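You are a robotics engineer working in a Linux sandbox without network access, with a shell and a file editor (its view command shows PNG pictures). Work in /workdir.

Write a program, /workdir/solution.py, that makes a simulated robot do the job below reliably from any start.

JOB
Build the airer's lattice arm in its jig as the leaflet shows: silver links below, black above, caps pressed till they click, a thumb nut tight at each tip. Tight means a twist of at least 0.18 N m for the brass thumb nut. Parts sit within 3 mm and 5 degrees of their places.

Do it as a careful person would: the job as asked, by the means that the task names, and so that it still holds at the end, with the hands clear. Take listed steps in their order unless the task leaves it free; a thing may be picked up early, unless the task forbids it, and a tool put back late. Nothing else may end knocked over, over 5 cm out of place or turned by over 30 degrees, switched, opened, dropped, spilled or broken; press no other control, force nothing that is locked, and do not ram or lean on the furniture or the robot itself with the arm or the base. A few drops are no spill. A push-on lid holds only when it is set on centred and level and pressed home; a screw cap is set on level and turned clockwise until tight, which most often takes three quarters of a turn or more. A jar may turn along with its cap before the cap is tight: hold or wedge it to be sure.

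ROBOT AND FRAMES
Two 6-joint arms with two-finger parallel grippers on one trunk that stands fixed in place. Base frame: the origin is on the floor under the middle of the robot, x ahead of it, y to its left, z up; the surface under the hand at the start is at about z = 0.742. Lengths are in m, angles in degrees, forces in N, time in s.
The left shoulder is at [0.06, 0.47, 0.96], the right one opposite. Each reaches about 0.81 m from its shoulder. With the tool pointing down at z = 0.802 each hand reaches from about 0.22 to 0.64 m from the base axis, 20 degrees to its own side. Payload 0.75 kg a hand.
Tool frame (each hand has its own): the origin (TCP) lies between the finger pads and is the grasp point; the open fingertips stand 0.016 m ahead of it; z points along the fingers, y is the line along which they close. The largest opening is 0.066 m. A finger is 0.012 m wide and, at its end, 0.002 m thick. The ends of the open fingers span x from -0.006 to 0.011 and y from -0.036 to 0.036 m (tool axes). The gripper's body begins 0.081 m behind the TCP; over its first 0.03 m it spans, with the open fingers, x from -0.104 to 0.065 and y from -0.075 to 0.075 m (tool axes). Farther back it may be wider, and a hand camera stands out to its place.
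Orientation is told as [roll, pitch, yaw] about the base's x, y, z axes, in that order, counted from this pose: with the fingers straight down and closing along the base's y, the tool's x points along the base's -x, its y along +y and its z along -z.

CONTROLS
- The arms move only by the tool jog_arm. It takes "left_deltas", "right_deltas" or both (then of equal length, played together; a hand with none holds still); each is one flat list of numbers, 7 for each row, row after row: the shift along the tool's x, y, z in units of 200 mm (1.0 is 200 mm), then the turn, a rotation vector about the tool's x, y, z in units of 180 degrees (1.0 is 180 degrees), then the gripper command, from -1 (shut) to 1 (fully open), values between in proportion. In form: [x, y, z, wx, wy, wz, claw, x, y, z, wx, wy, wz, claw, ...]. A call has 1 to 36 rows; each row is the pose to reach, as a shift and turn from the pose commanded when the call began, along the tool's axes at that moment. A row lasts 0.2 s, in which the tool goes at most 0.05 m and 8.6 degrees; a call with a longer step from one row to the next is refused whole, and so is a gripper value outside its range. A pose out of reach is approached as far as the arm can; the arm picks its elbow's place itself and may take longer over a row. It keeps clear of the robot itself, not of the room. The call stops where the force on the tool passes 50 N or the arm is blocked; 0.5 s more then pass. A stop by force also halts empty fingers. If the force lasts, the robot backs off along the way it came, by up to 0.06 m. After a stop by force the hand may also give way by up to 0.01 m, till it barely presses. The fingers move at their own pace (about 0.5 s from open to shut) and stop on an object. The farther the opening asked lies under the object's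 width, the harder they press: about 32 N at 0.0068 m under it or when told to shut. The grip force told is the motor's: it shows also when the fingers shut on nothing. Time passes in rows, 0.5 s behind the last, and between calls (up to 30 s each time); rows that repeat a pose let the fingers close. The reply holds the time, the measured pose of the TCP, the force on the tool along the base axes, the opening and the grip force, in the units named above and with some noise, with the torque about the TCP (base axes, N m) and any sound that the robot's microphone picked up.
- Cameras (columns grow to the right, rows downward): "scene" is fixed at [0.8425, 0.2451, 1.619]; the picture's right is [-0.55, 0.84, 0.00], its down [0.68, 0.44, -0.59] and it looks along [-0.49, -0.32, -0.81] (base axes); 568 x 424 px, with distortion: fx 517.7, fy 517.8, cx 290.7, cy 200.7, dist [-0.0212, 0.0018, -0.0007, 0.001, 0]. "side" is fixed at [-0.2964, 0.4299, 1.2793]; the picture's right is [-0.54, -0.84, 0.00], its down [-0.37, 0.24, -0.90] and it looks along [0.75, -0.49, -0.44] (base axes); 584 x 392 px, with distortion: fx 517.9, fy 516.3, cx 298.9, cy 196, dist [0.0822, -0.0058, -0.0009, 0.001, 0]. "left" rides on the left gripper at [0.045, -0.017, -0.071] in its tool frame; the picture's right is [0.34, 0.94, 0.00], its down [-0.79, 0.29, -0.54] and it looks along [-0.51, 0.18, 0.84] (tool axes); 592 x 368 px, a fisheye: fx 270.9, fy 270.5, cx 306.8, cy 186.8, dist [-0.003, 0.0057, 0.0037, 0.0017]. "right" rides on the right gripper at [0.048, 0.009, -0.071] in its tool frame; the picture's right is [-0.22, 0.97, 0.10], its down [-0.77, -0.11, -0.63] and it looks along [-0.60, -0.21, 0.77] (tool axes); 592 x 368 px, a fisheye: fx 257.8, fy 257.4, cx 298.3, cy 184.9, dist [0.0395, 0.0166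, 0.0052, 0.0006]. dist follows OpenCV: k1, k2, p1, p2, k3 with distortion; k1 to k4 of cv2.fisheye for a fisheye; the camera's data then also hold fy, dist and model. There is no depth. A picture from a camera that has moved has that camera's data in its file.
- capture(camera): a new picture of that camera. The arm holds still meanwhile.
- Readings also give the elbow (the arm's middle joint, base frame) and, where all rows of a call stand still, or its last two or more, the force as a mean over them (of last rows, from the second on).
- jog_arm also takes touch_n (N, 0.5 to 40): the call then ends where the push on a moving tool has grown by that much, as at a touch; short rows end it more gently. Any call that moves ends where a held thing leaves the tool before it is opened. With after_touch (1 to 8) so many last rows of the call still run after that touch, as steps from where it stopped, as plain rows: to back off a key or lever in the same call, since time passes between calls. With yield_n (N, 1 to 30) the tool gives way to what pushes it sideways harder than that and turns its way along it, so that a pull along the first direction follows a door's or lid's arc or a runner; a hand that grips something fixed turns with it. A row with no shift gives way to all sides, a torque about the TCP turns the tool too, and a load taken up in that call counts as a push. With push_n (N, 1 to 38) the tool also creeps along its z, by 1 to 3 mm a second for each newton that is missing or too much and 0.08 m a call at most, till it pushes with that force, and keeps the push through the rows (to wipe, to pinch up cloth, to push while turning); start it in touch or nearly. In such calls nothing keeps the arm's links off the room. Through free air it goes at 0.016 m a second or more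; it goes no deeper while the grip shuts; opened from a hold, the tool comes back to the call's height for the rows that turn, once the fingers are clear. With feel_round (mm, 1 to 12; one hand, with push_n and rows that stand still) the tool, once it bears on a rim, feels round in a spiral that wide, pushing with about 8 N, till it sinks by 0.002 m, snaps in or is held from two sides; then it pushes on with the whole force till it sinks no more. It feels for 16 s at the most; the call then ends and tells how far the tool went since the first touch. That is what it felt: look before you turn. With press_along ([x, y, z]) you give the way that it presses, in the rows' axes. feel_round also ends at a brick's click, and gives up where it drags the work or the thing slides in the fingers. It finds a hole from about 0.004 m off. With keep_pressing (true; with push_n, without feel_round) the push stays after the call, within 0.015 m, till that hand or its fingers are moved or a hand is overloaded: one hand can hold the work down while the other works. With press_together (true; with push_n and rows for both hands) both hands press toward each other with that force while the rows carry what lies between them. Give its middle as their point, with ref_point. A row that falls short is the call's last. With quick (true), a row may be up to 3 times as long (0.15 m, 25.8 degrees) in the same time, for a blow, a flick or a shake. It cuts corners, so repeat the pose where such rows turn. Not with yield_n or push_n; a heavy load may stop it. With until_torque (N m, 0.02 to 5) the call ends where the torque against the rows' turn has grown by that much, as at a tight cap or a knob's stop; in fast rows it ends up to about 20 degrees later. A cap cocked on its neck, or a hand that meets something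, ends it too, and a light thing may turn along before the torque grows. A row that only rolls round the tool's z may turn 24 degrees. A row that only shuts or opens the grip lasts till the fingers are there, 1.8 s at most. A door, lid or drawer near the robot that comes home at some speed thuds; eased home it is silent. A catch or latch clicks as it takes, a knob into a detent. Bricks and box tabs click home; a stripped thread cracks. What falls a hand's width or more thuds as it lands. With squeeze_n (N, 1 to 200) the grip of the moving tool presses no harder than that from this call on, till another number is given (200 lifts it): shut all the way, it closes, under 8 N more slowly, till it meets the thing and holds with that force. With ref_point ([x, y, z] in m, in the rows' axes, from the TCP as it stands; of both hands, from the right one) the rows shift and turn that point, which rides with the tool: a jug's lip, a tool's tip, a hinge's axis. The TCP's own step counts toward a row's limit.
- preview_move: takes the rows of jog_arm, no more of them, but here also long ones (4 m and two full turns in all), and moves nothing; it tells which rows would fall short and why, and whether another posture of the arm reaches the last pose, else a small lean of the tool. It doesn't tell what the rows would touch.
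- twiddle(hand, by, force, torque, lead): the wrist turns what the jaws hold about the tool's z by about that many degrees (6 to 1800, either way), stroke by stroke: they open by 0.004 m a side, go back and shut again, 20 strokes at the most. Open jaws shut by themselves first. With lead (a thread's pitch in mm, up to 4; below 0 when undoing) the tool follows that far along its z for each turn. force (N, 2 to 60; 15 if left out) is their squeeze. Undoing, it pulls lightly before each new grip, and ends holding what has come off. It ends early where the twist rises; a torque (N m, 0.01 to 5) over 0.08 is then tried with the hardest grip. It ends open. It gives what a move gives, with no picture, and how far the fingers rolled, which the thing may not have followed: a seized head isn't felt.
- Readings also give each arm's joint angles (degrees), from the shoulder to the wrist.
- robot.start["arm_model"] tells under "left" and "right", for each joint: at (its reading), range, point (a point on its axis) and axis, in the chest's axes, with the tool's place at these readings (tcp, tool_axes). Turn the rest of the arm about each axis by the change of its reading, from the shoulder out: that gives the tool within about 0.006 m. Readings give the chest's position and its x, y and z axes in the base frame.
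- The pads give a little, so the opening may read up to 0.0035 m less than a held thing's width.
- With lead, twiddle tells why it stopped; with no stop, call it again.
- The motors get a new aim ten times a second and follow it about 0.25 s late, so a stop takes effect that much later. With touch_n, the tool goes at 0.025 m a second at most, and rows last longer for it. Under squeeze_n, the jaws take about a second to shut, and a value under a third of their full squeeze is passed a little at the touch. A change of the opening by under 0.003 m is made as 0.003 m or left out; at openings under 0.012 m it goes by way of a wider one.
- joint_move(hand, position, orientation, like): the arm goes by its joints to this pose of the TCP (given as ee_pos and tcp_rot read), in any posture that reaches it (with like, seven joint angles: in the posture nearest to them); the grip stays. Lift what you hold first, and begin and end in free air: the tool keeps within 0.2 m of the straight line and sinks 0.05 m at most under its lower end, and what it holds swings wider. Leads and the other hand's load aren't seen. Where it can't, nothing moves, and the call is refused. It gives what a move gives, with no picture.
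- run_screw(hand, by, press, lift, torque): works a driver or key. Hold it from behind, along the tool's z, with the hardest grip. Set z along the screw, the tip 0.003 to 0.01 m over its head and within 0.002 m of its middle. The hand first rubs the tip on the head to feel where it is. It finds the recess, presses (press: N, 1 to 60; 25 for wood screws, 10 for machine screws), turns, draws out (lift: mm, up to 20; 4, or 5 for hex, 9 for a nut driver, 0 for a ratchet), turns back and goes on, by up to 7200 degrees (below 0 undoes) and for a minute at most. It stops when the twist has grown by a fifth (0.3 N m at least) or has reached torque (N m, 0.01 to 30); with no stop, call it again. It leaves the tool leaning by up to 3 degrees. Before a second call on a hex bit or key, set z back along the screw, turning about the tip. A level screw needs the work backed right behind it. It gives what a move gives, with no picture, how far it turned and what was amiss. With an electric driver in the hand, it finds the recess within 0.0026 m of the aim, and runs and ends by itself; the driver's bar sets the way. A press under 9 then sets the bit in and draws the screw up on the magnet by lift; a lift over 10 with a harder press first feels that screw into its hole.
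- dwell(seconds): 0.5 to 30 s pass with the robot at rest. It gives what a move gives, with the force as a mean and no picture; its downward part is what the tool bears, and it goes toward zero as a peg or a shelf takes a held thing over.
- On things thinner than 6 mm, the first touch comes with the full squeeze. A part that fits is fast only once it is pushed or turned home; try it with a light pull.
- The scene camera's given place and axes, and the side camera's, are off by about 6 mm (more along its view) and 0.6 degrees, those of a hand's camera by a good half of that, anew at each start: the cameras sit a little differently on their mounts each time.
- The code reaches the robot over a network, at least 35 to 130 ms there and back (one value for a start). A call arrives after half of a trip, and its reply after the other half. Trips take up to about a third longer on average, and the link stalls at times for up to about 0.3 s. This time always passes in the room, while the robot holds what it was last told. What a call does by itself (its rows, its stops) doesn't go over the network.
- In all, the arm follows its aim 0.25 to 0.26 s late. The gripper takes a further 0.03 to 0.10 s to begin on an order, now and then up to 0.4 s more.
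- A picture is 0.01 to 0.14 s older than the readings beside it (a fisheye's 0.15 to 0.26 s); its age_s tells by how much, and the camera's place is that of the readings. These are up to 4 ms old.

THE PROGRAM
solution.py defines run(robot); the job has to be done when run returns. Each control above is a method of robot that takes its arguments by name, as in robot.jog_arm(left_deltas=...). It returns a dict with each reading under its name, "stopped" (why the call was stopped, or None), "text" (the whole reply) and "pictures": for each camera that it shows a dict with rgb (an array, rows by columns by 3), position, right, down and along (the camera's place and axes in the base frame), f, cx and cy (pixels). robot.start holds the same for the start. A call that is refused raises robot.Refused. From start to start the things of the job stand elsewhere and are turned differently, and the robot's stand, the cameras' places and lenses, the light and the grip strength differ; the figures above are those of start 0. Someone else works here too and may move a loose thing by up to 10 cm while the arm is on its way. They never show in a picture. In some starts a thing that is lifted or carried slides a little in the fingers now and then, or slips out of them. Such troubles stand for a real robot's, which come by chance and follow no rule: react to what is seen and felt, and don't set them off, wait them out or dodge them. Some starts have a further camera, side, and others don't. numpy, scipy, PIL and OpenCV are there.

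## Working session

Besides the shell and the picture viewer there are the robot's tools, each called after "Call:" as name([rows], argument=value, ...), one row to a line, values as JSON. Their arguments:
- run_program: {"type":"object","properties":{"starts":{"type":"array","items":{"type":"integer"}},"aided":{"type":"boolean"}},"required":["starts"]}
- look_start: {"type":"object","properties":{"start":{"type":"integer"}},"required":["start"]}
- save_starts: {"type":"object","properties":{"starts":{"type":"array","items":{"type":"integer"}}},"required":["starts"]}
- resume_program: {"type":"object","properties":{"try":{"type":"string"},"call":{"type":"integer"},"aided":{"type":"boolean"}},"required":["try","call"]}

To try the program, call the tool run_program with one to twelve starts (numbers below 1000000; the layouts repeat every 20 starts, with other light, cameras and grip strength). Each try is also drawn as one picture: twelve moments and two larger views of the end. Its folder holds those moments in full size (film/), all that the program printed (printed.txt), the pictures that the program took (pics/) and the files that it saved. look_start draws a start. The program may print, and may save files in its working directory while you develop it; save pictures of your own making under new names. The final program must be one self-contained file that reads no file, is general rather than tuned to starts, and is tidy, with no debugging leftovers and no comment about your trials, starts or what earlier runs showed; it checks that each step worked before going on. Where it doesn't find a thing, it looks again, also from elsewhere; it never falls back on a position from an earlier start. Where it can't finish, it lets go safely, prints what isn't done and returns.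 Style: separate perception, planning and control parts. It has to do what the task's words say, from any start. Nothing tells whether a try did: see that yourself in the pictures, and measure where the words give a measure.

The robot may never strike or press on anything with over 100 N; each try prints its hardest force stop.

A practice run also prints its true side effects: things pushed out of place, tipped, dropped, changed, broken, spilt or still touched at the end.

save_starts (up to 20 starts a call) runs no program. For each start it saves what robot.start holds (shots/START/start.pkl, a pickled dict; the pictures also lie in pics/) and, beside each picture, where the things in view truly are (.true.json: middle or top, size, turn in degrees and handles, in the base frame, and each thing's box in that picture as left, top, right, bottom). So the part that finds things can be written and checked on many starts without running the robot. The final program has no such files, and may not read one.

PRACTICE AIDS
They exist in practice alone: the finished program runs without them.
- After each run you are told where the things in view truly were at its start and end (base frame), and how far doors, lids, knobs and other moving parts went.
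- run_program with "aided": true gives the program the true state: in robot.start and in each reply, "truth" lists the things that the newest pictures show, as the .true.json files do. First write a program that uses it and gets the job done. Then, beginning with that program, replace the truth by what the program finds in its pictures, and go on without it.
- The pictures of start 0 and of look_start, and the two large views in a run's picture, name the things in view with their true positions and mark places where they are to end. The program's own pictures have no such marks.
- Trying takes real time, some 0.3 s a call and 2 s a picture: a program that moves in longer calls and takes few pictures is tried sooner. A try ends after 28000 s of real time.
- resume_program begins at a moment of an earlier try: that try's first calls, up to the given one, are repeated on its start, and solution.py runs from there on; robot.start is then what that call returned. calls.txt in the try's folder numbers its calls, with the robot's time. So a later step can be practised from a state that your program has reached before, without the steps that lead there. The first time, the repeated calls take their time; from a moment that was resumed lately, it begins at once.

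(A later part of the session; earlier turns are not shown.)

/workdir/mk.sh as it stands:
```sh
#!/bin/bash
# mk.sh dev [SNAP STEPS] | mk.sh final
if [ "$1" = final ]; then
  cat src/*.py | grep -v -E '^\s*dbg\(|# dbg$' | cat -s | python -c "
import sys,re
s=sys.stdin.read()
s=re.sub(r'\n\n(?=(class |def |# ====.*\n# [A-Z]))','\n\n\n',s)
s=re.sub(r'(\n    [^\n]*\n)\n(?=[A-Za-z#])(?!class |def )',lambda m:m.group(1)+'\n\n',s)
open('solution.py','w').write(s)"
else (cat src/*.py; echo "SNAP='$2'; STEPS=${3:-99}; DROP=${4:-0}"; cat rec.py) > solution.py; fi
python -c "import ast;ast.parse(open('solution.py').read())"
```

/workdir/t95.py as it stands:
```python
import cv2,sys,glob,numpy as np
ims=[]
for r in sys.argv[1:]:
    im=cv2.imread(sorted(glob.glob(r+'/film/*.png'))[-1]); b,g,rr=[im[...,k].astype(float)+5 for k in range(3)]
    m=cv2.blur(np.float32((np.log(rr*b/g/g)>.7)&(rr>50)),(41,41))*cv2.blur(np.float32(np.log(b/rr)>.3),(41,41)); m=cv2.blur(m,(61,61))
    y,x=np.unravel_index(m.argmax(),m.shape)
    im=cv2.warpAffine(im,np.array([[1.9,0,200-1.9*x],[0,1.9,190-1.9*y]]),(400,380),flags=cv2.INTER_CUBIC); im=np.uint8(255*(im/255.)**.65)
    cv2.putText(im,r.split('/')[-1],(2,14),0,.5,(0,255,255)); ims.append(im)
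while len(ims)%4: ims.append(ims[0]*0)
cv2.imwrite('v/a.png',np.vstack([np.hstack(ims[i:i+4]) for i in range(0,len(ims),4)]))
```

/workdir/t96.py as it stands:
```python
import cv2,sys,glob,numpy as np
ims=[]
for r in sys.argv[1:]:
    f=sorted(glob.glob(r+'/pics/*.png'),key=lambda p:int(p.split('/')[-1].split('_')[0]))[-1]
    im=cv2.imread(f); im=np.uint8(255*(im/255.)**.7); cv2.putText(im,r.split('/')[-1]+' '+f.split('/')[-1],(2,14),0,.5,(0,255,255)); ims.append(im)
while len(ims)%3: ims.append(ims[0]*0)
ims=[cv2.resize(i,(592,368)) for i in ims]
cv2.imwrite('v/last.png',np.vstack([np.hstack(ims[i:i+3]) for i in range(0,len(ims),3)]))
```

```bash
cd /workdir && ./mk.sh final; python t100.py 054 | (head -8; echo ...; tail -6); for r in runs/054_*; do echo $r; grep -E "TURNED|\] NUT|PLAN thumb" $r/dev.txt | awk '/PLAN/{printf "\n  "} /NUT/{z=$5-$10} /TURNED/{printf "%.1f:%s/%s ", z,$3,$4}END{print ""}'; grep -B2 TURNED $r/dev.txt | awk '/wind/{t=$4} /TURNED/&&$3<999{printf " tq %s", t}END{print ""}'; done; python t96.py runs/054_*
```

```text
rise 2.5 054_start101 939 left n11 shut 1.0 min 0.9 dxy 1.3 after 0.0 w 23.6
rise 1.8 054_start107 1207 right n11 shut 1.5 min 1.3 dxy 2.6 after -0.1 w 23.0
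rise 1.5 054_start108 1032 left n22 shut 0.9 min 0.6 dxy 2.4 after 0.0 w 22.3
rise 1.5 054_start104 1194 right n11 shut 1.0 min 0.6 dxy 2.0 after 0.0 w 22.2
rise 1.4 054_start107 981 left n11 shut 0.3 min 0.0 dxy 2.6 after -0.0 w 23.0
rise 1.3 054_start105 1008 left n22 shut 0.7 min -0.1 dxy 1.3 after 0.9 w 22.4
rise 1.2 054_start104 1175 right n11 shut 1.1 min 0.7 dxy 2.0 after -0.1 w 21.9
rise 1.2 054_start107 1327 right n9 shut -0.0 min -0.1 dxy 2.8 after -0.1 w 23.0
...
runs/054_start101

  
  6.3:999/9.4 5.7:999/9.4 4.9:999/7.0 3.8:999/6.6 3.8:999/6.0 2.6:253/5.9 1.7:30/3.7 
  6.0:999/9.2 5.2:999/7.1 4.3:999/8.1 3.4:999/6.0 2.7:999/5.1 1.8:238/5.5 1.1:5/4.2 
 tq 0.38 tq 0.37 tq 0.33 tq 0.33
runs/054_start102

  8.9:999/11.9 8.5:999/11.5 7.2:999/8.5 6.1:999/8.0 5.7:999/8.4 5.1:999/7.9 4.1:999/6.5 3.2:999/5.8 2.4:29/6.6 1.8:30/4.3 
  8.6:999/10.6 8.2:999/10.3 7.6:999/11.4 7.1:999/9.7 5.7:999/8.6 5.0:999/7.1 4.4:999/6.2 3.3:999/6.0 2.2:61/4.8 2.1:20/5.0 
 tq 0.34 tq 0.36 tq 0.35 tq 0.42
runs/054_start103

  6.4:999/8.0 5.8:999/9.0 4.9:999/7.3 4.6:999/7.1 4.1:999/6.9 3.5:999/6.3 2.0:229/4.9 1.5:5/4.8 
  6.9:999/9.7 6.3:999/8.3 5.2:999/7.6 4.6:999/6.6 4.2:999/6.6 3.3:999/5.5 2.6:229/5.1 1.9:5/5.2 
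 tq 0.34 tq 0.39 tq 0.33 tq 0.39
runs/054_start104

  6.4:999/9.4 5.4:999/7.7 5.2:999/6.5 4.4:999/7.5 3.2:999/5.1 2.5:295/3.9 1.4:25/4.5 
  6.3:999/9.8 5.5:999/9.2 4.7:999/7.5 3.8:999/5.7 2.8:999/5.0 1.7:276/4.6 1.4:5/4.3 
 tq 0.36 tq 0.4 tq 0.39 tq 0.34
runs/054_start105

  6.8:999/10.3 6.2:999/7.6 5.7:999/8.6 4.9:999/7.7 4.6:999/7.4 3.6:999/5.3 2.6:999/6.1 1.8:43/5.1 1.3:25/5.1 
  7.6:999/11.0 6.9:999/10.0 6.2:999/9.2 5.5:999/9.0 4.2:999/7.3 3.7:999/5.8 2.6:999/5.1 2.2:62/5.2 2.1:20/5.5 
 tq 0.4 tq 0.43 tq 0.35 tq 0.43
runs/054_start106

  5.8:999/7.2 5.1:999/7.3 4.7:999/6.8 3.9:999/5.8 3.0:999/5.4 2.2:999/4.5 1.9:66/5.0 1.3:10/4.5 
  6.0:999/7.9 5.4:999/7.4 4.4:999/7.8 4.1:999/7.1 2.6:999/4.1 2.3:999/3.9 1.7:70/5.6 1.8:5/5.4 
 tq 0.43 tq 0.4 tq 0.35 tq 0.38
runs/054_start107

  7.0:999/9.8 6.8:999/10.2 5.8:999/8.3 5.0:999/7.2 4.0:999/6.3 3.2:999/6.5 2.3:122/4.4 1.6:25/4.5 
  7.1:999/10.0 6.6:999/8.6 5.8:999/9.5 4.9:999/7.3 3.5:999/5.6 3.2:999/6.4 2.5:108/6.1 1.9:15/5.1 
 tq 0.38 tq 0.4 tq 0.37 tq 0.35
runs/054_start108

  7.6:999/11.4 7.2:999/10.4 6.7:999/8.9 5.9:999/8.5 4.2:999/7.8 3.5:999/5.6 3.4:999/6.6 2.2:178/4.9 1.8:25/4.7 
  7.7:999/10.6 6.9:999/9.6 6.1:999/8.7 5.1:999/8.5 4.2:999/6.5 3.6:999/7.2 2.7:999/4.9 1.8:169/4.2 1.7:25/4.6 
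 tq 0.33 tq 0.4 tq 0.38 tq 0.43
```

View /workdir/v/last.png

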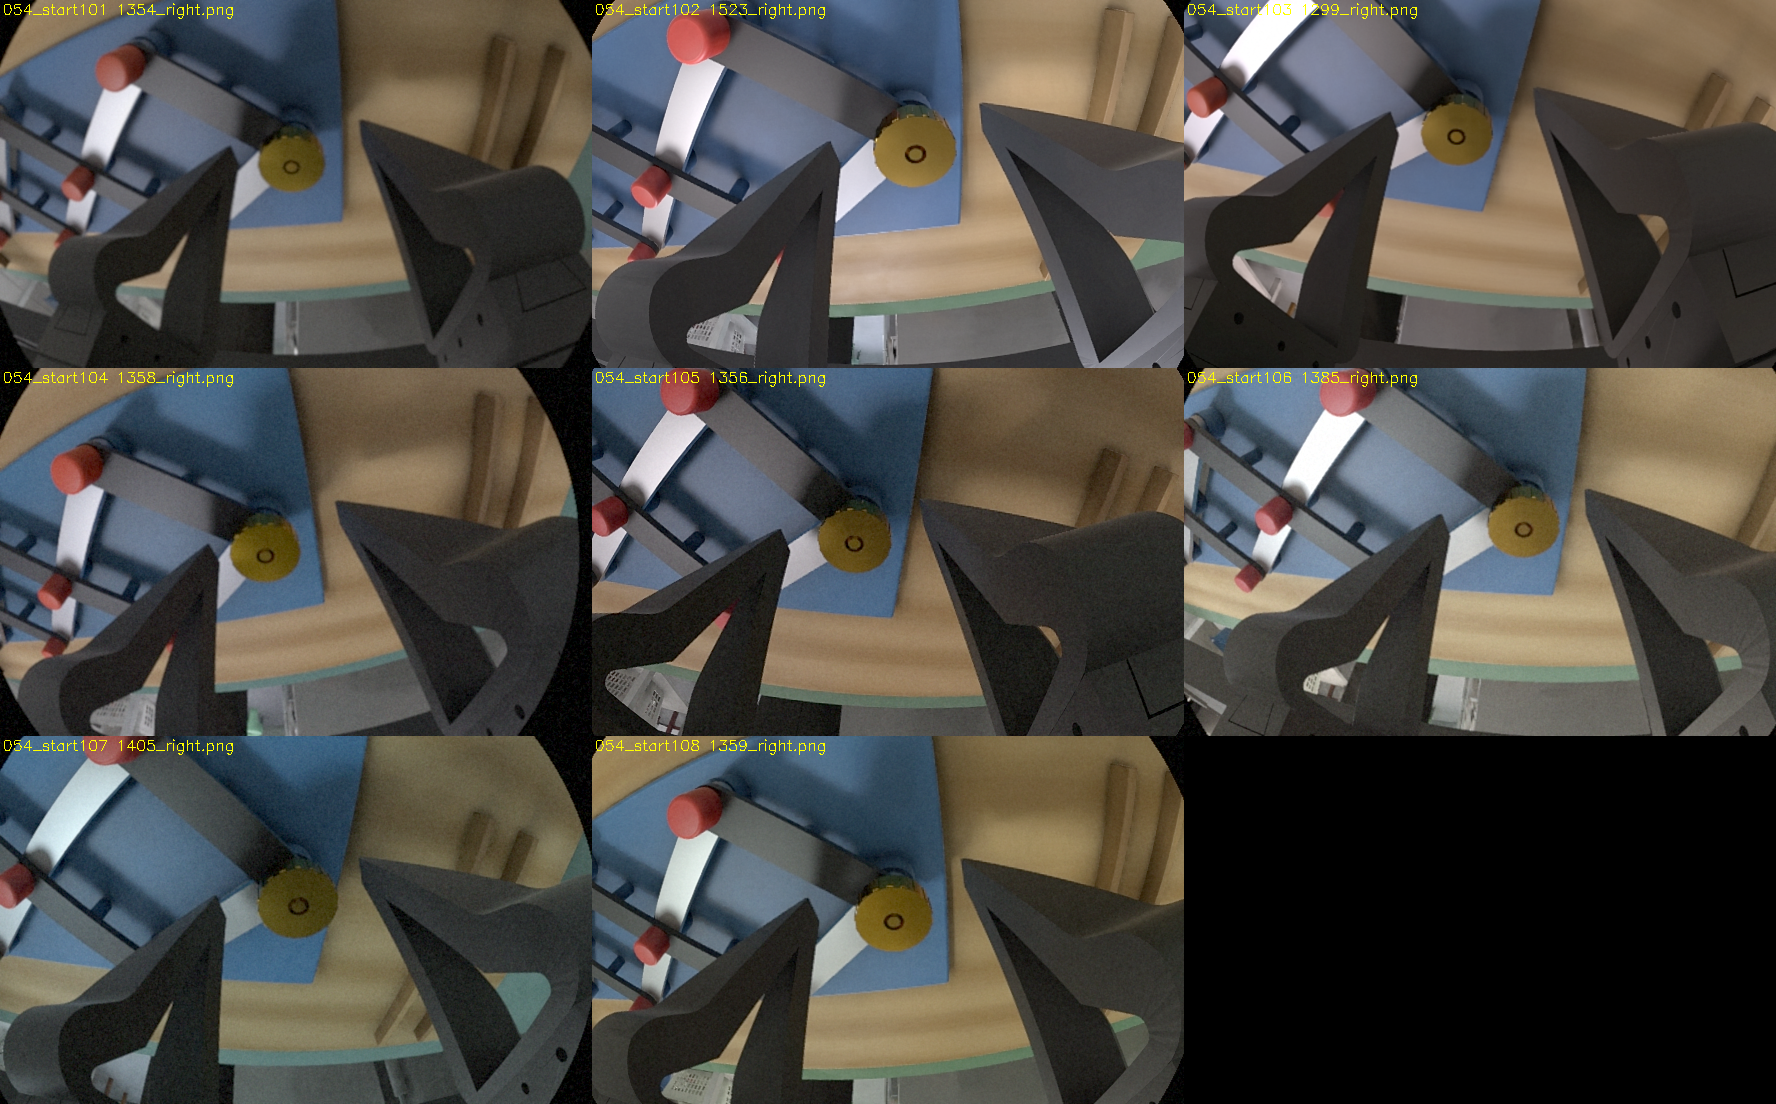

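```bash
cd /workdir && python t100.py 054 > /tmp/o; tail -6 /tmp/o; ./mk.sh final; cp solution.py final_v11.py; rm -rf src_v11; cp -r src src_v11; awk 'length>120' solution.py | wc -l; grep -n -E "dbg|open\(|pickle|keep\(|truth" solution.py; python -m pyflakes solution.py 2>&1 | head; python -c "import solution"; diff final_v10.py solution.py
```

```text
132
[[-0.73 -1.41  0.27 -0.39]
 [-0.06 -0.79  0.76 -0.1 ]
 [ 0.28 -0.25  1.49  0.  ]
 [ 1.02  0.21  2.58  0.2 ]
 [ 1.75  0.83  3.37  0.9 ]]
0
python3.13: No module named pyflakes
29a30,33
> class Spoilt(Exception):
>     """Trying again would only do harm; the text says why."""
> 
> 
1420a1425,1429
>     def _is_absent(self, thing, view):
>         """Whether a view should show the thing and doesn't."""
>         in_view = unit(view.camera.p - thing.middle)[2] > 0.55 and view.shows(thing.core()).any()
>         return in_view and self.colour_share(thing, view) < 0.2
> 
1422c1431,1433
<         """Forgets the loose things and the links that a view should show and doesn't."""
---
>         """Makes sure that the capped arm is still in its place, and forgets loose things and links that are not."""
>         if sum(self._is_absent(cap, view) for cap in self.fitted.values() if cap.shape is CAP) > 1:
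>             raise Spoilt("the arm has come out of the jig")
1424,1425c1435
<             in_view = unit(view.camera.p - thing.middle)[2] > 0.55 and view.shows(thing.core()).any()
<             if in_view and self.colour_share(thing, view) < 0.2:
---
>             if self._is_absent(thing, view):
1813a1824
>     WINDING_PUSH = 2.5
1845a1857,1860
>     def _levers(self, q):
>         """Torque on each joint for a force on the pads along x, y and z."""
>         return self.trim.R @ self.calibration.base().R @ self.arm.rates(q, Fingers.PAD)[:3]
> 
1851a1867,1869
>     def _resting_aim(self):
>         return self.joints + self.friction.lead(self.joints, np.zeros(6))
> 
1853c1871
<         self.aim, self.aim_known = self.joints + self.friction.lead(self.joints, np.zeros(6)), False
---
>         self.aim, self.aim_known = self._resting_aim(), False
1890,1891c1908,1909
<     def _follow(self, path, rest):
<         """Takes the joints along a path of postures."""
---
>     def _follow(self, path, rest, push=0):
>         """Takes the joints along a path of postures, freely or pushing down with so many newtons."""
1901,1902c1919,1921
<         self._play(aims, rest)
<         self.friction.learn(turned_at, self.joints, self.aim, ways * (abs(last - turned_at) > 0.5 * DEG))
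---
>         self._play(np.array(aims) - push * self._levers(last)[2] / self.STIFFNESS, rest)
>         if not push:
>             self.friction.learn(turned_at, self.joints, self.aim, ways * (abs(last - turned_at) > 0.5 * DEG))
1919c1938
<     def glide(self, goal, focus=(0, 0, 0), pace=0.008, turn_pace=4 * DEG, rest=1):
---
>     def glide(self, goal, focus=(0, 0, 0), pace=0.008, turn_pace=4 * DEG, rest=1, push=0):
1925c1944
<         self._follow([self._posture(pose) for pose in poses], rest)
---
>         self._follow([self._posture(pose) for pose in poses], rest, push)
1971c1990
<         levers = self.trim.R @ self.calibration.base().R @ self.arm.rates(q, Fingers.PAD)[:3]
---
>         levers = self._levers(q)
1982,1984c2001,2007
<         """Screws clockwise about an upright axis; gives the angle at which the torque is reached, else infinity."""
<         start, focus, angle, twists = self.pose, self.pose.inverse()(centre), 0, [0, 0, 0]
<         while self.joints[5] < 145 * DEG and angle < 2 * np.pi:
---
>         """Screws clockwise about an upright axis; gives the angle at which the torque is reached, else infinity.
> 
>         A light push all the while keeps the hand from lifting the work out of the jig.
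>         """
>         start, focus = self.pose, self.pose.inverse()(centre)
>         angle, twists, reached = 0, [0, 0, 0], False
>         while not reached and self.joints[5] < 145 * DEG and angle < 2 * np.pi:
1987c2010
<             self.glide(screwed @ start.shifted(-centre), focus, turn_pace=7.2 * DEG, rest=0)
---
>             self.glide(screwed @ start.shifted(-centre), focus, turn_pace=7.2 * DEG, rest=0, push=self.WINDING_PUSH)
1989,1991c2012,2014
<             if self.twist > torque or min(twists[-4:]) > 0.75 * torque:
<                 return angle
<         return np.inf
---
>             reached = self.twist > torque or min(twists[-4:]) > 0.75 * torque
>         self._play([self._resting_aim()])
>         return angle if reached else np.inf
2281c2304
<             turned = hand.wind(centre, NUT.lead, (5 if resisted else 14 if nearly_down else 80) * DEG, self.TIGHT)
---
>             turned = hand.wind(centre, NUT.lead, (5 if resisted else 14 if nearly_down else 28) * DEG, self.TIGHT)
2423c2446
<         except job.troubles as trouble:
---
>         except (Spoilt, *job.troubles) as trouble:
```

Call:
run_program(starts=[129,130,131,132,133,134,135,136,137,138,139,140])

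```text
start 129: the program ran to its end; ended at 1750 s after 1272 calls; force stops 0; side effects: none; picture: runs/055_start129/film.png
truly, at the start (base frame, m): long silver link middle [0.514, 0.27, 0.765], turned -100.0 degrees; long silver link middle [0.465, 0.269, 0.765], turned 66.0 degrees; short silver link middle [0.409, 0.283, 0.766], turned -95.0 degrees; short silver link middle [0.37, 0.29, 0.766], turned 75.0 degrees; long black link middle [0.448, -0.327, 0.76], turned 77.0 degrees; long black link middle [0.405, -0.323, 0.76], turned -99.0 degrees; short black link middle [0.355, -0.313, 0.76], turned -103.0 degrees; short black link middle [0.312, -0.313, 0.76], turned 65.0 degrees; red pivot cap middle [0.32, 0.1, 0.752], turned 85.0 degrees; red pivot cap middle [0.298, -0.021, 0.752], turned -72.0 degrees; red pivot cap middle [0.331, -0.078, 0.752], turned -52.0 degrees; red pivot cap middle [0.295, -0.135, 0.752], turned -156.0 degrees; red pivot cap middle [0.337, 0.051, 0.752], turned 179.0 degrees; red pivot cap middle [0.337, 0.014, 0.752], turned 49.0 degrees; brass thumb nut middle [0.324, 0.168, 0.751], turned 21.0 degrees; red pivot cap middle [0.353, -0.025, 0.752], turned -148.0 degrees
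truly, at the end (base frame, m): long silver link middle [0.451, -0.078, 0.772], turned -55.0 degrees; long silver link middle [0.46, 0.036, 0.772], turned -55.0 degrees; short silver link middle [0.492, 0.118, 0.773], turned -56.0 degrees; short silver link middle [0.419, -0.16, 0.773], turned 124.0 degrees; long black link middle [0.46, 0.035, 0.772], turned 45.0 degrees; long black link middle [0.451, -0.077, 0.772], turned -135.0 degrees; short black link middle [0.444, 0.123, 0.772], turned 45.0 degrees; short black link middle [0.467, -0.165, 0.772], turned 45.0 degrees; red pivot cap middle [0.512, 0.088, 0.781], turned 40.0 degrees; red pivot cap middle [0.408, -0.017, 0.781], turned -82.0 degrees; red pivot cap middle [0.451, -0.078, 0.781], turned -66.0 degrees; red pivot cap middle [0.399, -0.13, 0.781], turned -154.0 degrees; red pivot cap middle [0.418, 0.097, 0.781], turned 102.0 degrees; red pivot cap middle [0.46, 0.036, 0.781], turned 61.0 degrees; brass thumb nut middle [0.471, 0.149, 0.78], turned -49.0 degrees; red pivot cap middle [0.502, -0.025, 0.781], turned -164.0 degrees
The lattice arm is built: 8 links seated, 8 caps clicked, 2 thumb nuts tight.

start 130: the program ran to its end; ended at 1747 s after 1262 calls; force stops 0; side effects: none; picture: runs/055_start130/film.png
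truly, at the start (base frame, m): long silver link middle [0.463, 0.318, 0.78], turned -90.0 degrees; long silver link middle [0.428, 0.33, 0.78], turned 92.0 degrees; short silver link middle [0.393, 0.334, 0.782], turned 96.0 degrees; short silver link middle [0.35, 0.326, 0.782], turned -77.0 degrees; long black link middle [0.499, -0.288, 0.776], turned -82.0 degrees; long black link middle [0.449, -0.286, 0.776], turned -83.0 degrees; short black link middle [0.394, -0.291, 0.776], turned 107.0 degrees; short black link middle [0.346, -0.289, 0.776], turned 87.0 degrees; red pivot cap middle [0.312, 0.102, 0.766], turned 16.0 degrees; red pivot cap middle [0.307, 0.059, 0.766], turned 115.0 degrees; red pivot cap middle [0.302, 0.022, 0.766], turned 53.0 degrees; red pivot cap middle [0.312, -0.155, 0.766], turned 70.0 degrees; red pivot cap middle [0.344, 0.112, 0.766], turned 173.0 degrees; red pivot cap middle [0.341, 0.067, 0.766], turned 160.0 degrees; brass thumb nut middle [0.326, 0.205, 0.766], turned 119.0 degrees; red pivot cap middle [0.346, -0.063, 0.766], turned 120.0 degrees
truly, at the end (base frame, m): long silver link middle [0.462, 0.078, 0.785], turned 131.0 degrees; long silver link middle [0.465, -0.033, 0.785], turned 132.0 degrees; short silver link middle [0.482, 0.161, 0.787], turned -49.0 degrees; short silver link middle [0.444, -0.116, 0.787], turned 131.0 degrees; long black link middle [0.461, 0.077, 0.786], turned -128.0 degrees; long black link middle [0.465, -0.033, 0.786], turned -128.0 degrees; short black link middle [0.49, -0.115, 0.786], turned 51.0 degrees; short black link middle [0.437, 0.16, 0.786], turned -129.0 degrees; red pivot cap middle [0.414, 0.132, 0.794], turned 122.0 degrees; red pivot cap middle [0.509, 0.024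, 0.794], turned 131.0 degrees; red pivot cap middle [0.417, 0.021, 0.794], turned 54.0 degrees; red pivot cap middle [0.42, -0.089, 0.794], turned 58.0 degrees; red pivot cap middle [0.506, 0.134, 0.794], turned 123.0 degrees; red pivot cap middle [0.462, 0.078, 0.794], turned 98.0 degrees; brass thumb nut middle [0.459, 0.188, 0.793], turned 67.0 degrees; red pivot cap middle [0.465, -0.033, 0.794], turned 104.0 degrees
The lattice arm is built: 8 links seated, 8 caps clicked, 2 thumb nuts tight.

start 131: the program ran to its end; ended at 1988 s after 1438 calls; force stops 0; side effects: none; picture: runs/055_start131/film.png
truly, at the start (base frame, m): long silver link middle [0.452, 0.222, 0.777], turned 87.0 degrees; long silver link middle [0.405, 0.217, 0.777], turned 89.0 degrees; short silver link middle [0.372, 0.227, 0.778], turned 88.0 degrees; short silver link middle [0.34, 0.223, 0.778], turned 84.0 degrees; long black link middle [0.448, -0.386, 0.772], turned 75.0 degrees; long black link middle [0.408, -0.383, 0.772], turned -108.0 degrees; short black link middle [0.361, -0.382, 0.772], turned -88.0 degrees; short black link middle [0.308, -0.378, 0.772], turned 98.0 degrees; red pivot cap middle [0.279, -0.009, 0.763], turned 169.0 degrees; red pivot cap middle [0.301, -0.024, 0.763], turned -132.0 degrees; red pivot cap middle [0.266, -0.108, 0.751], turned -1.0 degrees; red pivot cap middle [0.259, -0.143, 0.751], turned 83.0 degrees; red pivot cap middle [0.337, -0.001, 0.763], turned 67.0 degrees; red pivot cap middle [0.342, -0.034, 0.763], turned 8.0 degrees; brass thumb nut middle [0.271, 0.128, 0.756], turned 148.0 degrees; red pivot cap middle [0.345, -0.078, 0.763], turned 65.0 degrees
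truly, at the end (base frame, m): long silver link middle [0.436, -0.133, 0.782], turned 128.0 degrees; long silver link middle [0.439, -0.025, 0.782], turned 129.0 degrees; short silver link middle [0.412, -0.214, 0.783], turned 128.0 degrees; short silver link middle [0.464, 0.056, 0.783], turned -52.0 degrees; long black link middle [0.439, -0.025, 0.782], turned 49.0 degrees; long black link middle [0.437, -0.133, 0.782], turned -132.0 degrees; short black link middle [0.419, 0.057, 0.782], turned -132.0 degrees; short black link middle [0.457, -0.215, 0.782], turned 48.0 degrees; red pivot cap middle [0.439, -0.025, 0.79], turned 144.0 degrees; red pivot cap middle [0.486, 0.028, 0.79], turned -147.0 degrees; red pivot cap middle [0.39, -0.186, 0.79], turned 43.0 degrees; red pivot cap middle [0.436, -0.133, 0.79], turned 128.0 degrees; red pivot cap middle [0.395, 0.031, 0.79], turned 8.0 degrees; red pivot cap middle [0.483, -0.08, 0.79], turned -11.0 degrees; brass thumb nut middle [0.443, 0.084, 0.79], turned -138.0 degrees; red pivot cap middle [0.392, -0.078, 0.79], turned 50.0 degrees
The lattice arm is built: 8 links seated, 8 caps clicked, 2 thumb nuts tight.

start 132: the program ran to its end; ended at 2044 s after 1436 calls; force stops 0; side effects: none; picture: runs/055_start132/film.png
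truly, at the start (base frame, m): long silver link middle [0.453, 0.332, 0.774], turned 97.0 degrees; long silver link middle [0.395, 0.327, 0.774], turned -89.0 degrees; short silver link middle [0.347, 0.322, 0.776], turned -65.0 degrees; short silver link middle [0.3, 0.317, 0.776], turned 96.0 degrees; long black link middle [0.503, -0.288, 0.769], turned -93.0 degrees; long black link middle [0.455, -0.294, 0.769], turned 100.0 degrees; short black link middle [0.415, -0.296, 0.769], turned 84.0 degrees; short black link middle [0.366, -0.299, 0.769], turned -81.0 degrees; red pivot cap middle [0.268, 0.065, 0.75], turned 94.0 degrees; red pivot cap middle [0.305, 0.068, 0.76], turned 90.0 degrees; red pivot cap middle [0.274, -0.055, 0.749], turned 74.0 degrees; red pivot cap middle [0.348, -0.114, 0.76], turned 135.0 degrees; red pivot cap middle [0.335, 0.118, 0.76], turned -163.0 degrees; red pivot cap middle [0.329, 0.045, 0.76], turned 28.0 degrees; brass thumb nut middle [0.323, 0.18, 0.76], turned -173.0 degrees; red pivot cap middle [0.34, 0.0, 0.76], turned 118.0 degrees
truly, at the end (base frame, m): long silver link middle [0.459, -0.042, 0.782], turned 136.0 degrees; long silver link middle [0.445, 0.083, 0.782], turned -44.0 degrees; short silver link middle [0.441, -0.137, 0.784], turned 135.0 degrees; short silver link middle [0.462, 0.178, 0.784], turned -45.0 degrees; long black link middle [0.458, -0.042, 0.783], turned -124.0 degrees; long black link middle [0.445, 0.082, 0.783], turned 56.0 degrees; short black link middle [0.409, 0.173, 0.783], turned 56.0 degrees; short black link middle [0.494, -0.133, 0.783], turned -125.0 degrees; red pivot cap middle [0.386, 0.139, 0.792], turned -130.0 degrees; red pivot cap middle [0.445, 0.083, 0.792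], turned 26.0 degrees; red pivot cap middle [0.459, -0.042, 0.792], turned 15.0 degrees; red pivot cap middle [0.412, -0.108, 0.792], turned 132.0 degrees; red pivot cap middle [0.49, 0.149, 0.792], turned -61.0 degrees; red pivot cap middle [0.504, 0.026, 0.792], turned 39.0 degrees; brass thumb nut middle [0.433, 0.207, 0.791], turned -170.0 degrees; red pivot cap middle [0.4, 0.015, 0.792], turned 111.0 degrees
The lattice arm is built: 8 links seated, 8 caps clicked, 2 thumb nuts tight.

start 133: the program ran to its end; ended at 1768 s after 1311 calls; force stops 0; side effects: none; picture: runs/055_start133/film.png
truly, at the start (base frame, m): long silver link middle [0.534, 0.262, 0.773], turned 91.0 degrees; long silver link middle [0.454, 0.276, 0.773], turned -100.0 degrees; short silver link middle [0.421, 0.268, 0.774], turned 81.0 degrees; short silver link middle [0.371, 0.279, 0.774], turned 85.0 degrees; long black link middle [0.465, -0.324, 0.768], turned 75.0 degrees; long black link middle [0.416, -0.324, 0.768], turned 70.0 degrees; short black link middle [0.369, -0.316, 0.768], turned 71.0 degrees; short black link middle [0.321, -0.313, 0.768], turned 72.0 degrees; red pivot cap middle [0.333, 0.091, 0.758], turned -153.0 degrees; red pivot cap middle [0.312, -0.003, 0.758], turned -14.0 degrees; red pivot cap middle [0.314, -0.103, 0.758], turned -122.0 degrees; red pivot cap middle [0.275, -0.172, 0.747], turned -93.0 degrees; red pivot cap middle [0.379, 0.125, 0.758], turned 47.0 degrees; red pivot cap middle [0.366, 0.0, 0.758], turned -77.0 degrees; brass thumb nut middle [0.382, 0.164, 0.758], turned 148.0 degrees; red pivot cap middle [0.373, -0.047, 0.758], turned -68.0 degrees
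truly, at the end (base frame, m): long silver link middle [0.464, -0.086, 0.779], turned 125.0 degrees; long silver link middle [0.474, 0.03, 0.779], turned -55.0 degrees; short silver link middle [0.506, 0.115, 0.78], turned -56.0 degrees; short silver link middle [0.431, -0.171, 0.78], turned 124.0 degrees; long black link middle [0.464, -0.086, 0.779], turned 45.0 degrees; long black link middle [0.474, 0.03, 0.779], turned 45.0 degrees; short black link middle [0.457, 0.12, 0.779], turned 44.0 degrees; short black link middle [0.48, -0.176, 0.779], turned 45.0 degrees; red pivot cap middle [0.431, 0.092, 0.788], turned -47.0 degrees; red pivot cap middle [0.518, -0.033, 0.788], turned -30.0 degrees; red pivot cap middle [0.507, -0.149, 0.788], turned -143.0 degrees; red pivot cap middle [0.464, -0.086, 0.788], turned -43.0 degrees; red pivot cap middle [0.527, 0.083, 0.788], turned 59.0 degrees; red pivot cap middle [0.474, 0.03, 0.788], turned -66.0 degrees; brass thumb nut middle [0.485, 0.146, 0.787], turned -139.0 degrees; red pivot cap middle [0.42, -0.024, 0.788], turned -67.0 degrees
The lattice arm is built: 8 links seated, 8 caps clicked, 2 thumb nuts tight.

start 134: the program ran to its end; ended at 1920 s after 1371 calls; force stops 0; side effects: none; picture: runs/055_start134/film.png
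truly, at the start (base frame, m): long silver link middle [0.517, 0.318, 0.777], turned 92.0 degrees; long silver link middle [0.469, 0.326, 0.777], turned 87.0 degrees; short silver link middle [0.422, 0.329, 0.778], turned 66.0 degrees; short silver link middle [0.376, 0.332, 0.778], turned 87.0 degrees; long black link middle [0.481, -0.298, 0.772], turned -91.0 degrees; long black link middle [0.436, -0.301, 0.772], turned -77.0 degrees; short black link middle [0.388, -0.3, 0.772], turned 78.0 degrees; short black link middle [0.337, -0.29, 0.772], turned -92.0 degrees; red pivot cap middle [0.323, 0.11, 0.763], turned -50.0 degrees; red pivot cap middle [0.308, 0.076, 0.751], turned 53.0 degrees; red pivot cap middle [0.291, 0.027, 0.751], turned 46.0 degrees; red pivot cap middle [0.291, -0.077, 0.751], turned 68.0 degrees; red pivot cap middle [0.388, 0.139, 0.763], turned 2.0 degrees; red pivot cap middle [0.384, 0.043, 0.763], turned -132.0 degrees; brass thumb nut middle [0.352, 0.167, 0.762], turned 22.0 degrees; red pivot cap middle [0.366, -0.019, 0.763], turned -111.0 degrees
truly, at the end (base frame, m): long silver link middle [0.471, -0.043, 0.782], turned 126.0 degrees; long silver link middle [0.477, 0.068, 0.782], turned 127.0 degrees; short silver link middle [0.506, 0.149, 0.784], turned -54.0 degrees; short silver link middle [0.443, -0.124, 0.784], turned 126.0 degrees; long black link middle [0.477, 0.068, 0.783], turned -133.0 degrees; long black link middle [0.471, -0.042, 0.783], turned -133.0 degrees; short black link middle [0.46, 0.152, 0.783], turned -135.0 degrees; short black link middle [0.488, -0.127, 0.783], turned -134.0 degrees; red pivot cap middle [0.434, 0.126, 0.791], turned 41.0 degrees; red pivot cap middle [0.477, 0.068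, 0.791], turned 10.0 degrees; red pivot cap middle [0.428, 0.016, 0.791], turned 32.0 degrees; red pivot cap middle [0.514, -0.101, 0.791], turned 65.0 degrees; red pivot cap middle [0.527, 0.12, 0.791], turned -27.0 degrees; red pivot cap middle [0.52, 0.01, 0.791], turned -150.0 degrees; brass thumb nut middle [0.485, 0.178, 0.79], turned 150.0 degrees; red pivot cap middle [0.471, -0.043, 0.791], turned -126.0 degrees
The lattice arm is built: 8 links seated, 8 caps clicked, 2 thumb nuts tight.

start 135: the program ran to its end; ended at 1878 s after 1334 calls; force stops 0; side effects: none; picture: runs/055_start135/film.png
truly, at the start (base frame, m): long silver link middle [0.49, 0.295, 0.764], turned 83.0 degrees; long silver link middle [0.451, 0.284, 0.764], turned 82.0 degrees; short silver link middle [0.4, 0.296, 0.765], turned 77.0 degrees; short silver link middle [0.334, 0.3, 0.765], turned 72.0 degrees; long black link middle [0.484, -0.307, 0.758], turned -81.0 degrees; long black link middle [0.438, -0.308, 0.758], turned 92.0 degrees; short black link middle [0.39, -0.313, 0.758], turned -75.0 degrees; short black link middle [0.343, -0.313, 0.758], turned -59.0 degrees; red pivot cap middle [0.287, 0.126, 0.738], turned -127.0 degrees; red pivot cap middle [0.292, 0.011, 0.738], turned 139.0 degrees; red pivot cap middle [0.323, -0.062, 0.75], turned 117.0 degrees; red pivot cap middle [0.253, -0.151, 0.739], turned -151.0 degrees; red pivot cap middle [0.341, 0.101, 0.75], turned -136.0 degrees; red pivot cap middle [0.358, -0.001, 0.75], turned -61.0 degrees; brass thumb nut middle [0.333, 0.214, 0.749], turned 70.0 degrees; red pivot cap middle [0.359, -0.06, 0.75], turned 84.0 degrees
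truly, at the end (base frame, m): long silver link middle [0.463, -0.076, 0.772], turned 129.0 degrees; long silver link middle [0.465, 0.05, 0.772], turned 129.0 degrees; short silver link middle [0.493, 0.143, 0.773], turned -51.0 degrees; short silver link middle [0.435, -0.168, 0.773], turned 128.0 degrees; long black link middle [0.465, 0.049, 0.772], turned -130.0 degrees; long black link middle [0.463, -0.075, 0.772], turned 49.0 degrees; short black link middle [0.441, 0.144, 0.772], turned -132.0 degrees; short black link middle [0.488, -0.169, 0.772], turned 49.0 degrees; red pivot cap middle [0.518, 0.111, 0.782], turned 168.0 degrees; red pivot cap middle [0.516, -0.014, 0.782], turned -177.0 degrees; red pivot cap middle [0.515, -0.139, 0.782], turned 121.0 degrees; red pivot cap middle [0.465, 0.05, 0.782], turned -136.0 degrees; red pivot cap middle [0.414, 0.113, 0.782], turned -46.0 degrees; red pivot cap middle [0.412, -0.013, 0.782], turned -64.0 degrees; brass thumb nut middle [0.467, 0.175, 0.781], turned 154.0 degrees; red pivot cap middle [0.463, -0.076, 0.782], turned 73.0 degrees
The lattice arm is built: 8 links seated, 8 caps clicked, 2 thumb nuts tight.

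start 136: the program ran to its end; ended at 1867 s after 1425 calls; force stops 0; side effects: none; picture: runs/055_start136/film.png
truly, at the start (base frame, m): long silver link middle [0.438, 0.397, 0.762], turned 84.0 degrees; long silver link middle [0.392, 0.391, 0.762], turned 94.0 degrees; short silver link middle [0.326, 0.396, 0.763], turned 101.0 degrees; short silver link middle [0.291, 0.388, 0.763], turned 96.0 degrees; long black link middle [0.495, -0.204, 0.757], turned 84.0 degrees; long black link middle [0.442, -0.208, 0.757], turned 92.0 degrees; short black link middle [0.397, -0.217, 0.757], turned -82.0 degrees; short black link middle [0.35, -0.221, 0.757], turned -84.0 degrees; red pivot cap middle [0.263, 0.06, 0.737], turned -71.0 degrees; red pivot cap middle [0.257, 0.112, 0.737], turned -128.0 degrees; red pivot cap middle [0.302, 0.052, 0.748], turned -154.0 degrees; red pivot cap middle [0.305, -0.031, 0.748], turned 163.0 degrees; red pivot cap middle [0.286, 0.218, 0.748], turned 103.0 degrees; red pivot cap middle [0.298, 0.11, 0.748], turned -86.0 degrees; brass thumb nut middle [0.273, 0.291, 0.748], turned -49.0 degrees; red pivot cap middle [0.33, 0.045, 0.748], turned 31.0 degrees
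truly, at the end (base frame, m): long silver link middle [0.434, 0.154, 0.769], turned 136.0 degrees; long silver link middle [0.445, 0.039, 0.769], turned 136.0 degrees; short silver link middle [0.448, 0.244, 0.77], turned -45.0 degrees; short silver link middle [0.43, -0.051, 0.77], turned 135.0 degrees; long black link middle [0.433, 0.154, 0.769], turned 56.0 degrees; long black link middle [0.445, 0.039, 0.769], turned 56.0 degrees; short black link middle [0.478, -0.046, 0.769], turned -125.0 degrees; short black link middle [0.4, 0.239, 0.769], turned 56.0 degrees; red pivot cap middle [0.488, 0.101, 0.778], turned 177.0 degrees; red pivot cap middle [0.379, 0.207, 0.778], turned 116.0 degrees; red pivot cap middle [0.391, 0.092, 0.778], turned 129.0 degrees; red pivot cap middle [0.403, -0.024, 0.778], turned 163.0 degrees; red pivot cap middle [0.475, 0.217, 0.778], turned -151.0 degrees; red pivot cap middle [0.434, 0.154, 0.778], turned -163.0 degrees; brass thumb nut middle [0.421, 0.271, 0.777], turned -180.0 degrees; red pivot cap middle [0.445, 0.039, 0.778], turned -42.0 degrees
The lattice arm is built: 8 links seated, 8 caps clicked, 2 thumb nuts tight.

start 137: the program ran to its end; ended at 1950 s after 1360 calls; force stops 0; side effects: none; picture: runs/055_start137/film.png
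truly, at the start (base frame, m): long silver link middle [0.444, 0.354, 0.764], turned 91.0 degrees; long silver link middle [0.4, 0.342, 0.764], turned 94.0 degrees; short silver link middle [0.359, 0.332, 0.765], turned 110.0 degrees; short silver link middle [0.313, 0.337, 0.765], turned 93.0 degrees; long black link middle [0.49, -0.27, 0.758], turned 99.0 degrees; long black link middle [0.439, -0.276, 0.758], turned 108.0 degrees; short black link middle [0.391, -0.268, 0.758], turned 112.0 degrees; short black link middle [0.341, -0.278, 0.758], turned 95.0 degrees; red pivot cap middle [0.287, 0.098, 0.749], turned -105.0 degrees; red pivot cap middle [0.3, 0.045, 0.749], turned 57.0 degrees; red pivot cap middle [0.306, -0.054, 0.749], turned 175.0 degrees; red pivot cap middle [0.278, -0.135, 0.738], turned -66.0 degrees; red pivot cap middle [0.344, 0.098, 0.749], turned 159.0 degrees; red pivot cap middle [0.346, 0.064, 0.749], turned 125.0 degrees; brass thumb nut middle [0.339, 0.221, 0.749], turned 59.0 degrees; red pivot cap middle [0.323, 0.018, 0.749], turned -128.0 degrees
truly, at the end (base frame, m): long silver link middle [0.446, 0.098, 0.771], turned 133.0 degrees; long silver link middle [0.452, -0.026, 0.771], turned 133.0 degrees; short silver link middle [0.43, -0.12, 0.773], turned 132.0 degrees; short silver link middle [0.468, 0.193, 0.773], turned -48.0 degrees; long black link middle [0.452, -0.026, 0.772], turned 53.0 degrees; long black link middle [0.446, 0.098, 0.772], turned 53.0 degrees; short black link middle [0.415, 0.19, 0.772], turned 53.0 degrees; short black link middle [0.482, -0.117, 0.772], turned -127.0 degrees; red pivot cap middle [0.495, 0.162, 0.781], turned -168.0 degrees; red pivot cap middle [0.501, 0.039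, 0.781], turned 22.0 degrees; red pivot cap middle [0.452, -0.026, 0.781], turned 156.0 degrees; red pivot cap middle [0.403, -0.09, 0.781], turned -22.0 degrees; red pivot cap middle [0.391, 0.158, 0.781], turned 84.0 degrees; red pivot cap middle [0.446, 0.098, 0.781], turned 60.0 degrees; brass thumb nut middle [0.44, 0.223, 0.78], turned 91.0 degrees; red pivot cap middle [0.397, 0.034, 0.781], turned 171.0 degrees
The lattice arm is built: 8 links seated, 8 caps clicked, 2 thumb nuts tight.

start 138: the program ran to its end; ended at 1680 s after 1309 calls; force stops 0; side effects: none; picture: runs/055_start138/film.png
truly, at the start (base frame, m): long silver link middle [0.513, 0.214, 0.78], turned 99.0 degrees; long silver link middle [0.474, 0.237, 0.78], turned 90.0 degrees; short silver link middle [0.432, 0.225, 0.781], turned 87.0 degrees; short silver link middle [0.378, 0.229, 0.781], turned 63.0 degrees; long black link middle [0.505, -0.368, 0.775], turned -101.0 degrees; long black link middle [0.452, -0.366, 0.775], turned -99.0 degrees; short black link middle [0.404, -0.364, 0.775], turned 93.0 degrees; short black link middle [0.364, -0.363, 0.775], turned -74.0 degrees; red pivot cap middle [0.337, 0.062, 0.766], turned 35.0 degrees; red pivot cap middle [0.339, -0.034, 0.766], turned -56.0 degrees; red pivot cap middle [0.309, -0.1, 0.755], turned 133.0 degrees; red pivot cap middle [0.302, -0.216, 0.755], turned -33.0 degrees; red pivot cap middle [0.356, -0.007, 0.766], turned -128.0 degrees; red pivot cap middle [0.378, -0.037, 0.766], turned 123.0 degrees; brass thumb nut middle [0.371, 0.095, 0.766], turned 165.0 degrees; red pivot cap middle [0.379, -0.097, 0.766], turned -4.0 degrees
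truly, at the end (base frame, m): long silver link middle [0.491, -0.016, 0.786], turned 129.0 degrees; long silver link middle [0.489, -0.127, 0.786], turned 129.0 degrees; short silver link middle [0.464, -0.209, 0.787], turned 128.0 degrees; short silver link middle [0.516, 0.066, 0.787], turned -52.0 degrees; long black link middle [0.489, -0.126, 0.786], turned -131.0 degrees; long black link middle [0.491, -0.016, 0.786], turned -131.0 degrees; short black link middle [0.47, 0.067, 0.786], turned 49.0 degrees; short black link middle [0.51, -0.21, 0.786], turned -131.0 degrees; red pivot cap middle [0.538, 0.038, 0.795], turned 50.0 degrees; red pivot cap middle [0.491, -0.016, 0.795], turned -70.0 degrees; red pivot cap middle [0.489, -0.127, 0.795], turned 161.0 degrees; red pivot cap middle [0.441, -0.18, 0.795], turned -18.0 degrees; red pivot cap middle [0.446, 0.04, 0.795], turned -68.0 degrees; red pivot cap middle [0.536, -0.072, 0.795], turned 107.0 degrees; brass thumb nut middle [0.494, 0.094, 0.794], turned 76.0 degrees; red pivot cap middle [0.444, -0.07, 0.795], turned -22.0 degrees
The lattice arm is built: 8 links seated, 8 caps clicked, 2 thumb nuts tight.

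start 139: the program ran to its end; ended at 1615 s after 1211 calls; force stops 0; side effects: none; picture: runs/055_start139/film.png
truly, at the start (base frame, m): long silver link middle [0.495, 0.248, 0.769], turned 72.0 degrees; long silver link middle [0.434, 0.252, 0.769], turned 89.0 degrees; short silver link middle [0.396, 0.253, 0.771], turned -82.0 degrees; short silver link middle [0.338, 0.254, 0.771], turned 89.0 degrees; long black link middle [0.463, -0.379, 0.764], turned 94.0 degrees; long black link middle [0.419, -0.38, 0.764], turned 83.0 degrees; short black link middle [0.373, -0.382, 0.764], turned -102.0 degrees; short black link middle [0.325, -0.377, 0.764], turned -106.0 degrees; red pivot cap middle [0.305, 0.092, 0.755], turned -24.0 degrees; red pivot cap middle [0.266, -0.074, 0.743], turned 70.0 degrees; red pivot cap middle [0.304, -0.099, 0.755], turned 168.0 degrees; red pivot cap middle [0.267, -0.159, 0.743], turned 94.0 degrees; red pivot cap middle [0.36, 0.104, 0.755], turned 6.0 degrees; red pivot cap middle [0.329, -0.003, 0.755], turned -1.0 degrees; brass thumb nut middle [0.317, 0.125, 0.755], turned 37.0 degrees; red pivot cap middle [0.34, -0.114, 0.755], turned -118.0 degrees
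truly, at the end (base frame, m): long silver link middle [0.45, -0.125, 0.777], turned -51.0 degrees; long silver link middle [0.453, -0.002, 0.777], turned 128.0 degrees; short silver link middle [0.422, -0.215, 0.778], turned 128.0 degrees; short silver link middle [0.481, 0.088, 0.778], turned -52.0 degrees; long black link middle [0.45, -0.125, 0.777], turned 49.0 degrees; long black link middle [0.453, -0.003, 0.777], turned 48.0 degrees; short black link middle [0.43, 0.09, 0.777], turned 48.0 degrees; short black link middle [0.473, -0.217, 0.777], turned -132.0 degrees; red pivot cap middle [0.404, 0.06, 0.786], turned -85.0 degrees; red pivot cap middle [0.503, -0.065, 0.786], turned 81.0 degrees; red pivot cap middle [0.401, -0.063, 0.786], turned 150.0 degrees; red pivot cap middle [0.397, -0.184, 0.786], turned 122.0 degrees; red pivot cap middle [0.506, 0.057, 0.786], turned 6.0 degrees; red pivot cap middle [0.453, -0.002, 0.786], turned -18.0 degrees; brass thumb nut middle [0.457, 0.12, 0.785], turned 107.0 degrees; red pivot cap middle [0.45, -0.125, 0.786], turned -128.0 degrees
The lattice arm is built: 8 links seated, 8 caps clicked, 2 thumb nuts tight.

start 140: the program ran to its end; ended at 1886 s after 1354 calls; force stops 0; side effects: none; picture: runs/055_start140/film.png
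truly, at the start (base frame, m): long silver link middle [0.459, 0.272, 0.773], turned 99.0 degrees; long silver link middle [0.427, 0.278, 0.773], turned 100.0 degrees; short silver link middle [0.371, 0.268, 0.775], turned 57.0 degrees; short silver link middle [0.318, 0.274, 0.775], turned -93.0 degrees; long black link middle [0.49, -0.329, 0.769], turned 99.0 degrees; long black link middle [0.441, -0.324, 0.769], turned 92.0 degrees; short black link middle [0.396, -0.327, 0.769], turned -69.0 degrees; short black link middle [0.346, -0.329, 0.769], turned -104.0 degrees; red pivot cap middle [0.305, 0.079, 0.759], turned -165.0 degrees; red pivot cap middle [0.272, -0.043, 0.748], turned 62.0 degrees; red pivot cap middle [0.309, -0.052, 0.759], turned -50.0 degrees; red pivot cap middle [0.323, -0.123, 0.759], turned -29.0 degrees; red pivot cap middle [0.342, 0.038, 0.759], turned 68.0 degrees; red pivot cap middle [0.366, 0.012, 0.759], turned 56.0 degrees; brass thumb nut middle [0.29, 0.167, 0.759], turned 177.0 degrees; red pivot cap middle [0.344, -0.064, 0.759], turned -175.0 degrees
truly, at the end (base frame, m): long silver link middle [0.461, -0.084, 0.78], turned 132.0 degrees; long silver link middle [0.456, 0.031, 0.78], turned 132.0 degrees; short silver link middle [0.477, 0.117, 0.781], turned -49.0 degrees; short silver link middle [0.439, -0.169, 0.781], turned 132.0 degrees; long black link middle [0.461, -0.083, 0.78], turned 52.0 degrees; long black link middle [0.457, 0.03, 0.78], turned 52.0 degrees; short black link middle [0.43, 0.115, 0.78], turned -129.0 degrees; short black link middle [0.488, -0.169, 0.78], turned -129.0 degrees; red pivot cap middle [0.502, 0.089, 0.789], turned 136.0 degrees; red pivot cap middle [0.506, -0.025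, 0.789], turned -64.0 degrees; red pivot cap middle [0.411, -0.029, 0.789], turned -72.0 degrees; red pivot cap middle [0.415, -0.142, 0.789], turned -63.0 degrees; red pivot cap middle [0.406, 0.086, 0.789], turned 7.0 degrees; red pivot cap middle [0.456, 0.031, 0.789], turned 68.0 degrees; brass thumb nut middle [0.453, 0.145, 0.788], turned 18.0 degrees; red pivot cap middle [0.461, -0.084, 0.789], turned 171.0 degrees
The lattice arm is built: 8 links seated, 8 caps clicked, 2 thumb nuts tight.
```

```bash
cd /workdir; cmp solution.py final_v11.py && echo same; python t95.py runs/055_*; python t96.py runs/055_*; python t97.py runs/055_*; cat t97.py
```

```text
same
runs/055_start129 140 [] []
runs/055_start130 132 [] []
runs/055_start131 159 [] []
runs/055_start132 155 [] []
runs/055_start133 151 [] []
runs/055_start134 144 [(['904'], '955_left', '963_left')] []
runs/055_start135 145 [] []
runs/055_start136 138 [] []
runs/055_start137 141 [(['231'], '261_right', '270_right')] []
runs/055_start138 133 [] []
runs/055_start139 125 [] []
runs/055_start140 147 [] []
import sys,glob
for r in sys.argv[1:]:
    pics=sorted(glob.glob(r+'/pics/*.png'),key=lambda p:int(p.split('/')[-1].split('_')[0]))
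    pics=[p.split('/')[-1][:-4] for p in pics]
    calls=[l.split() for l in open(r+'/calls.txt') if l[0].isdigit()]
    n=sum(c[3]=='capture' for c in calls); pics=pics[len(pics)-n:]
    k=0; out=[]; pend=[]
    last=None
    for c in calls:
        if c[3]=='joint_move': pend.append(c[0])
        if c[3]=='capture':
            side=pics[k].split('_')[1]
            if last and side in('left','right') and len(pend)>(side!=last.split('_')[1]): out.append((pend,last,pics[k]))
            last=pics[k]; k+=1; pend=[]
    print(r,n,out,pend)
```

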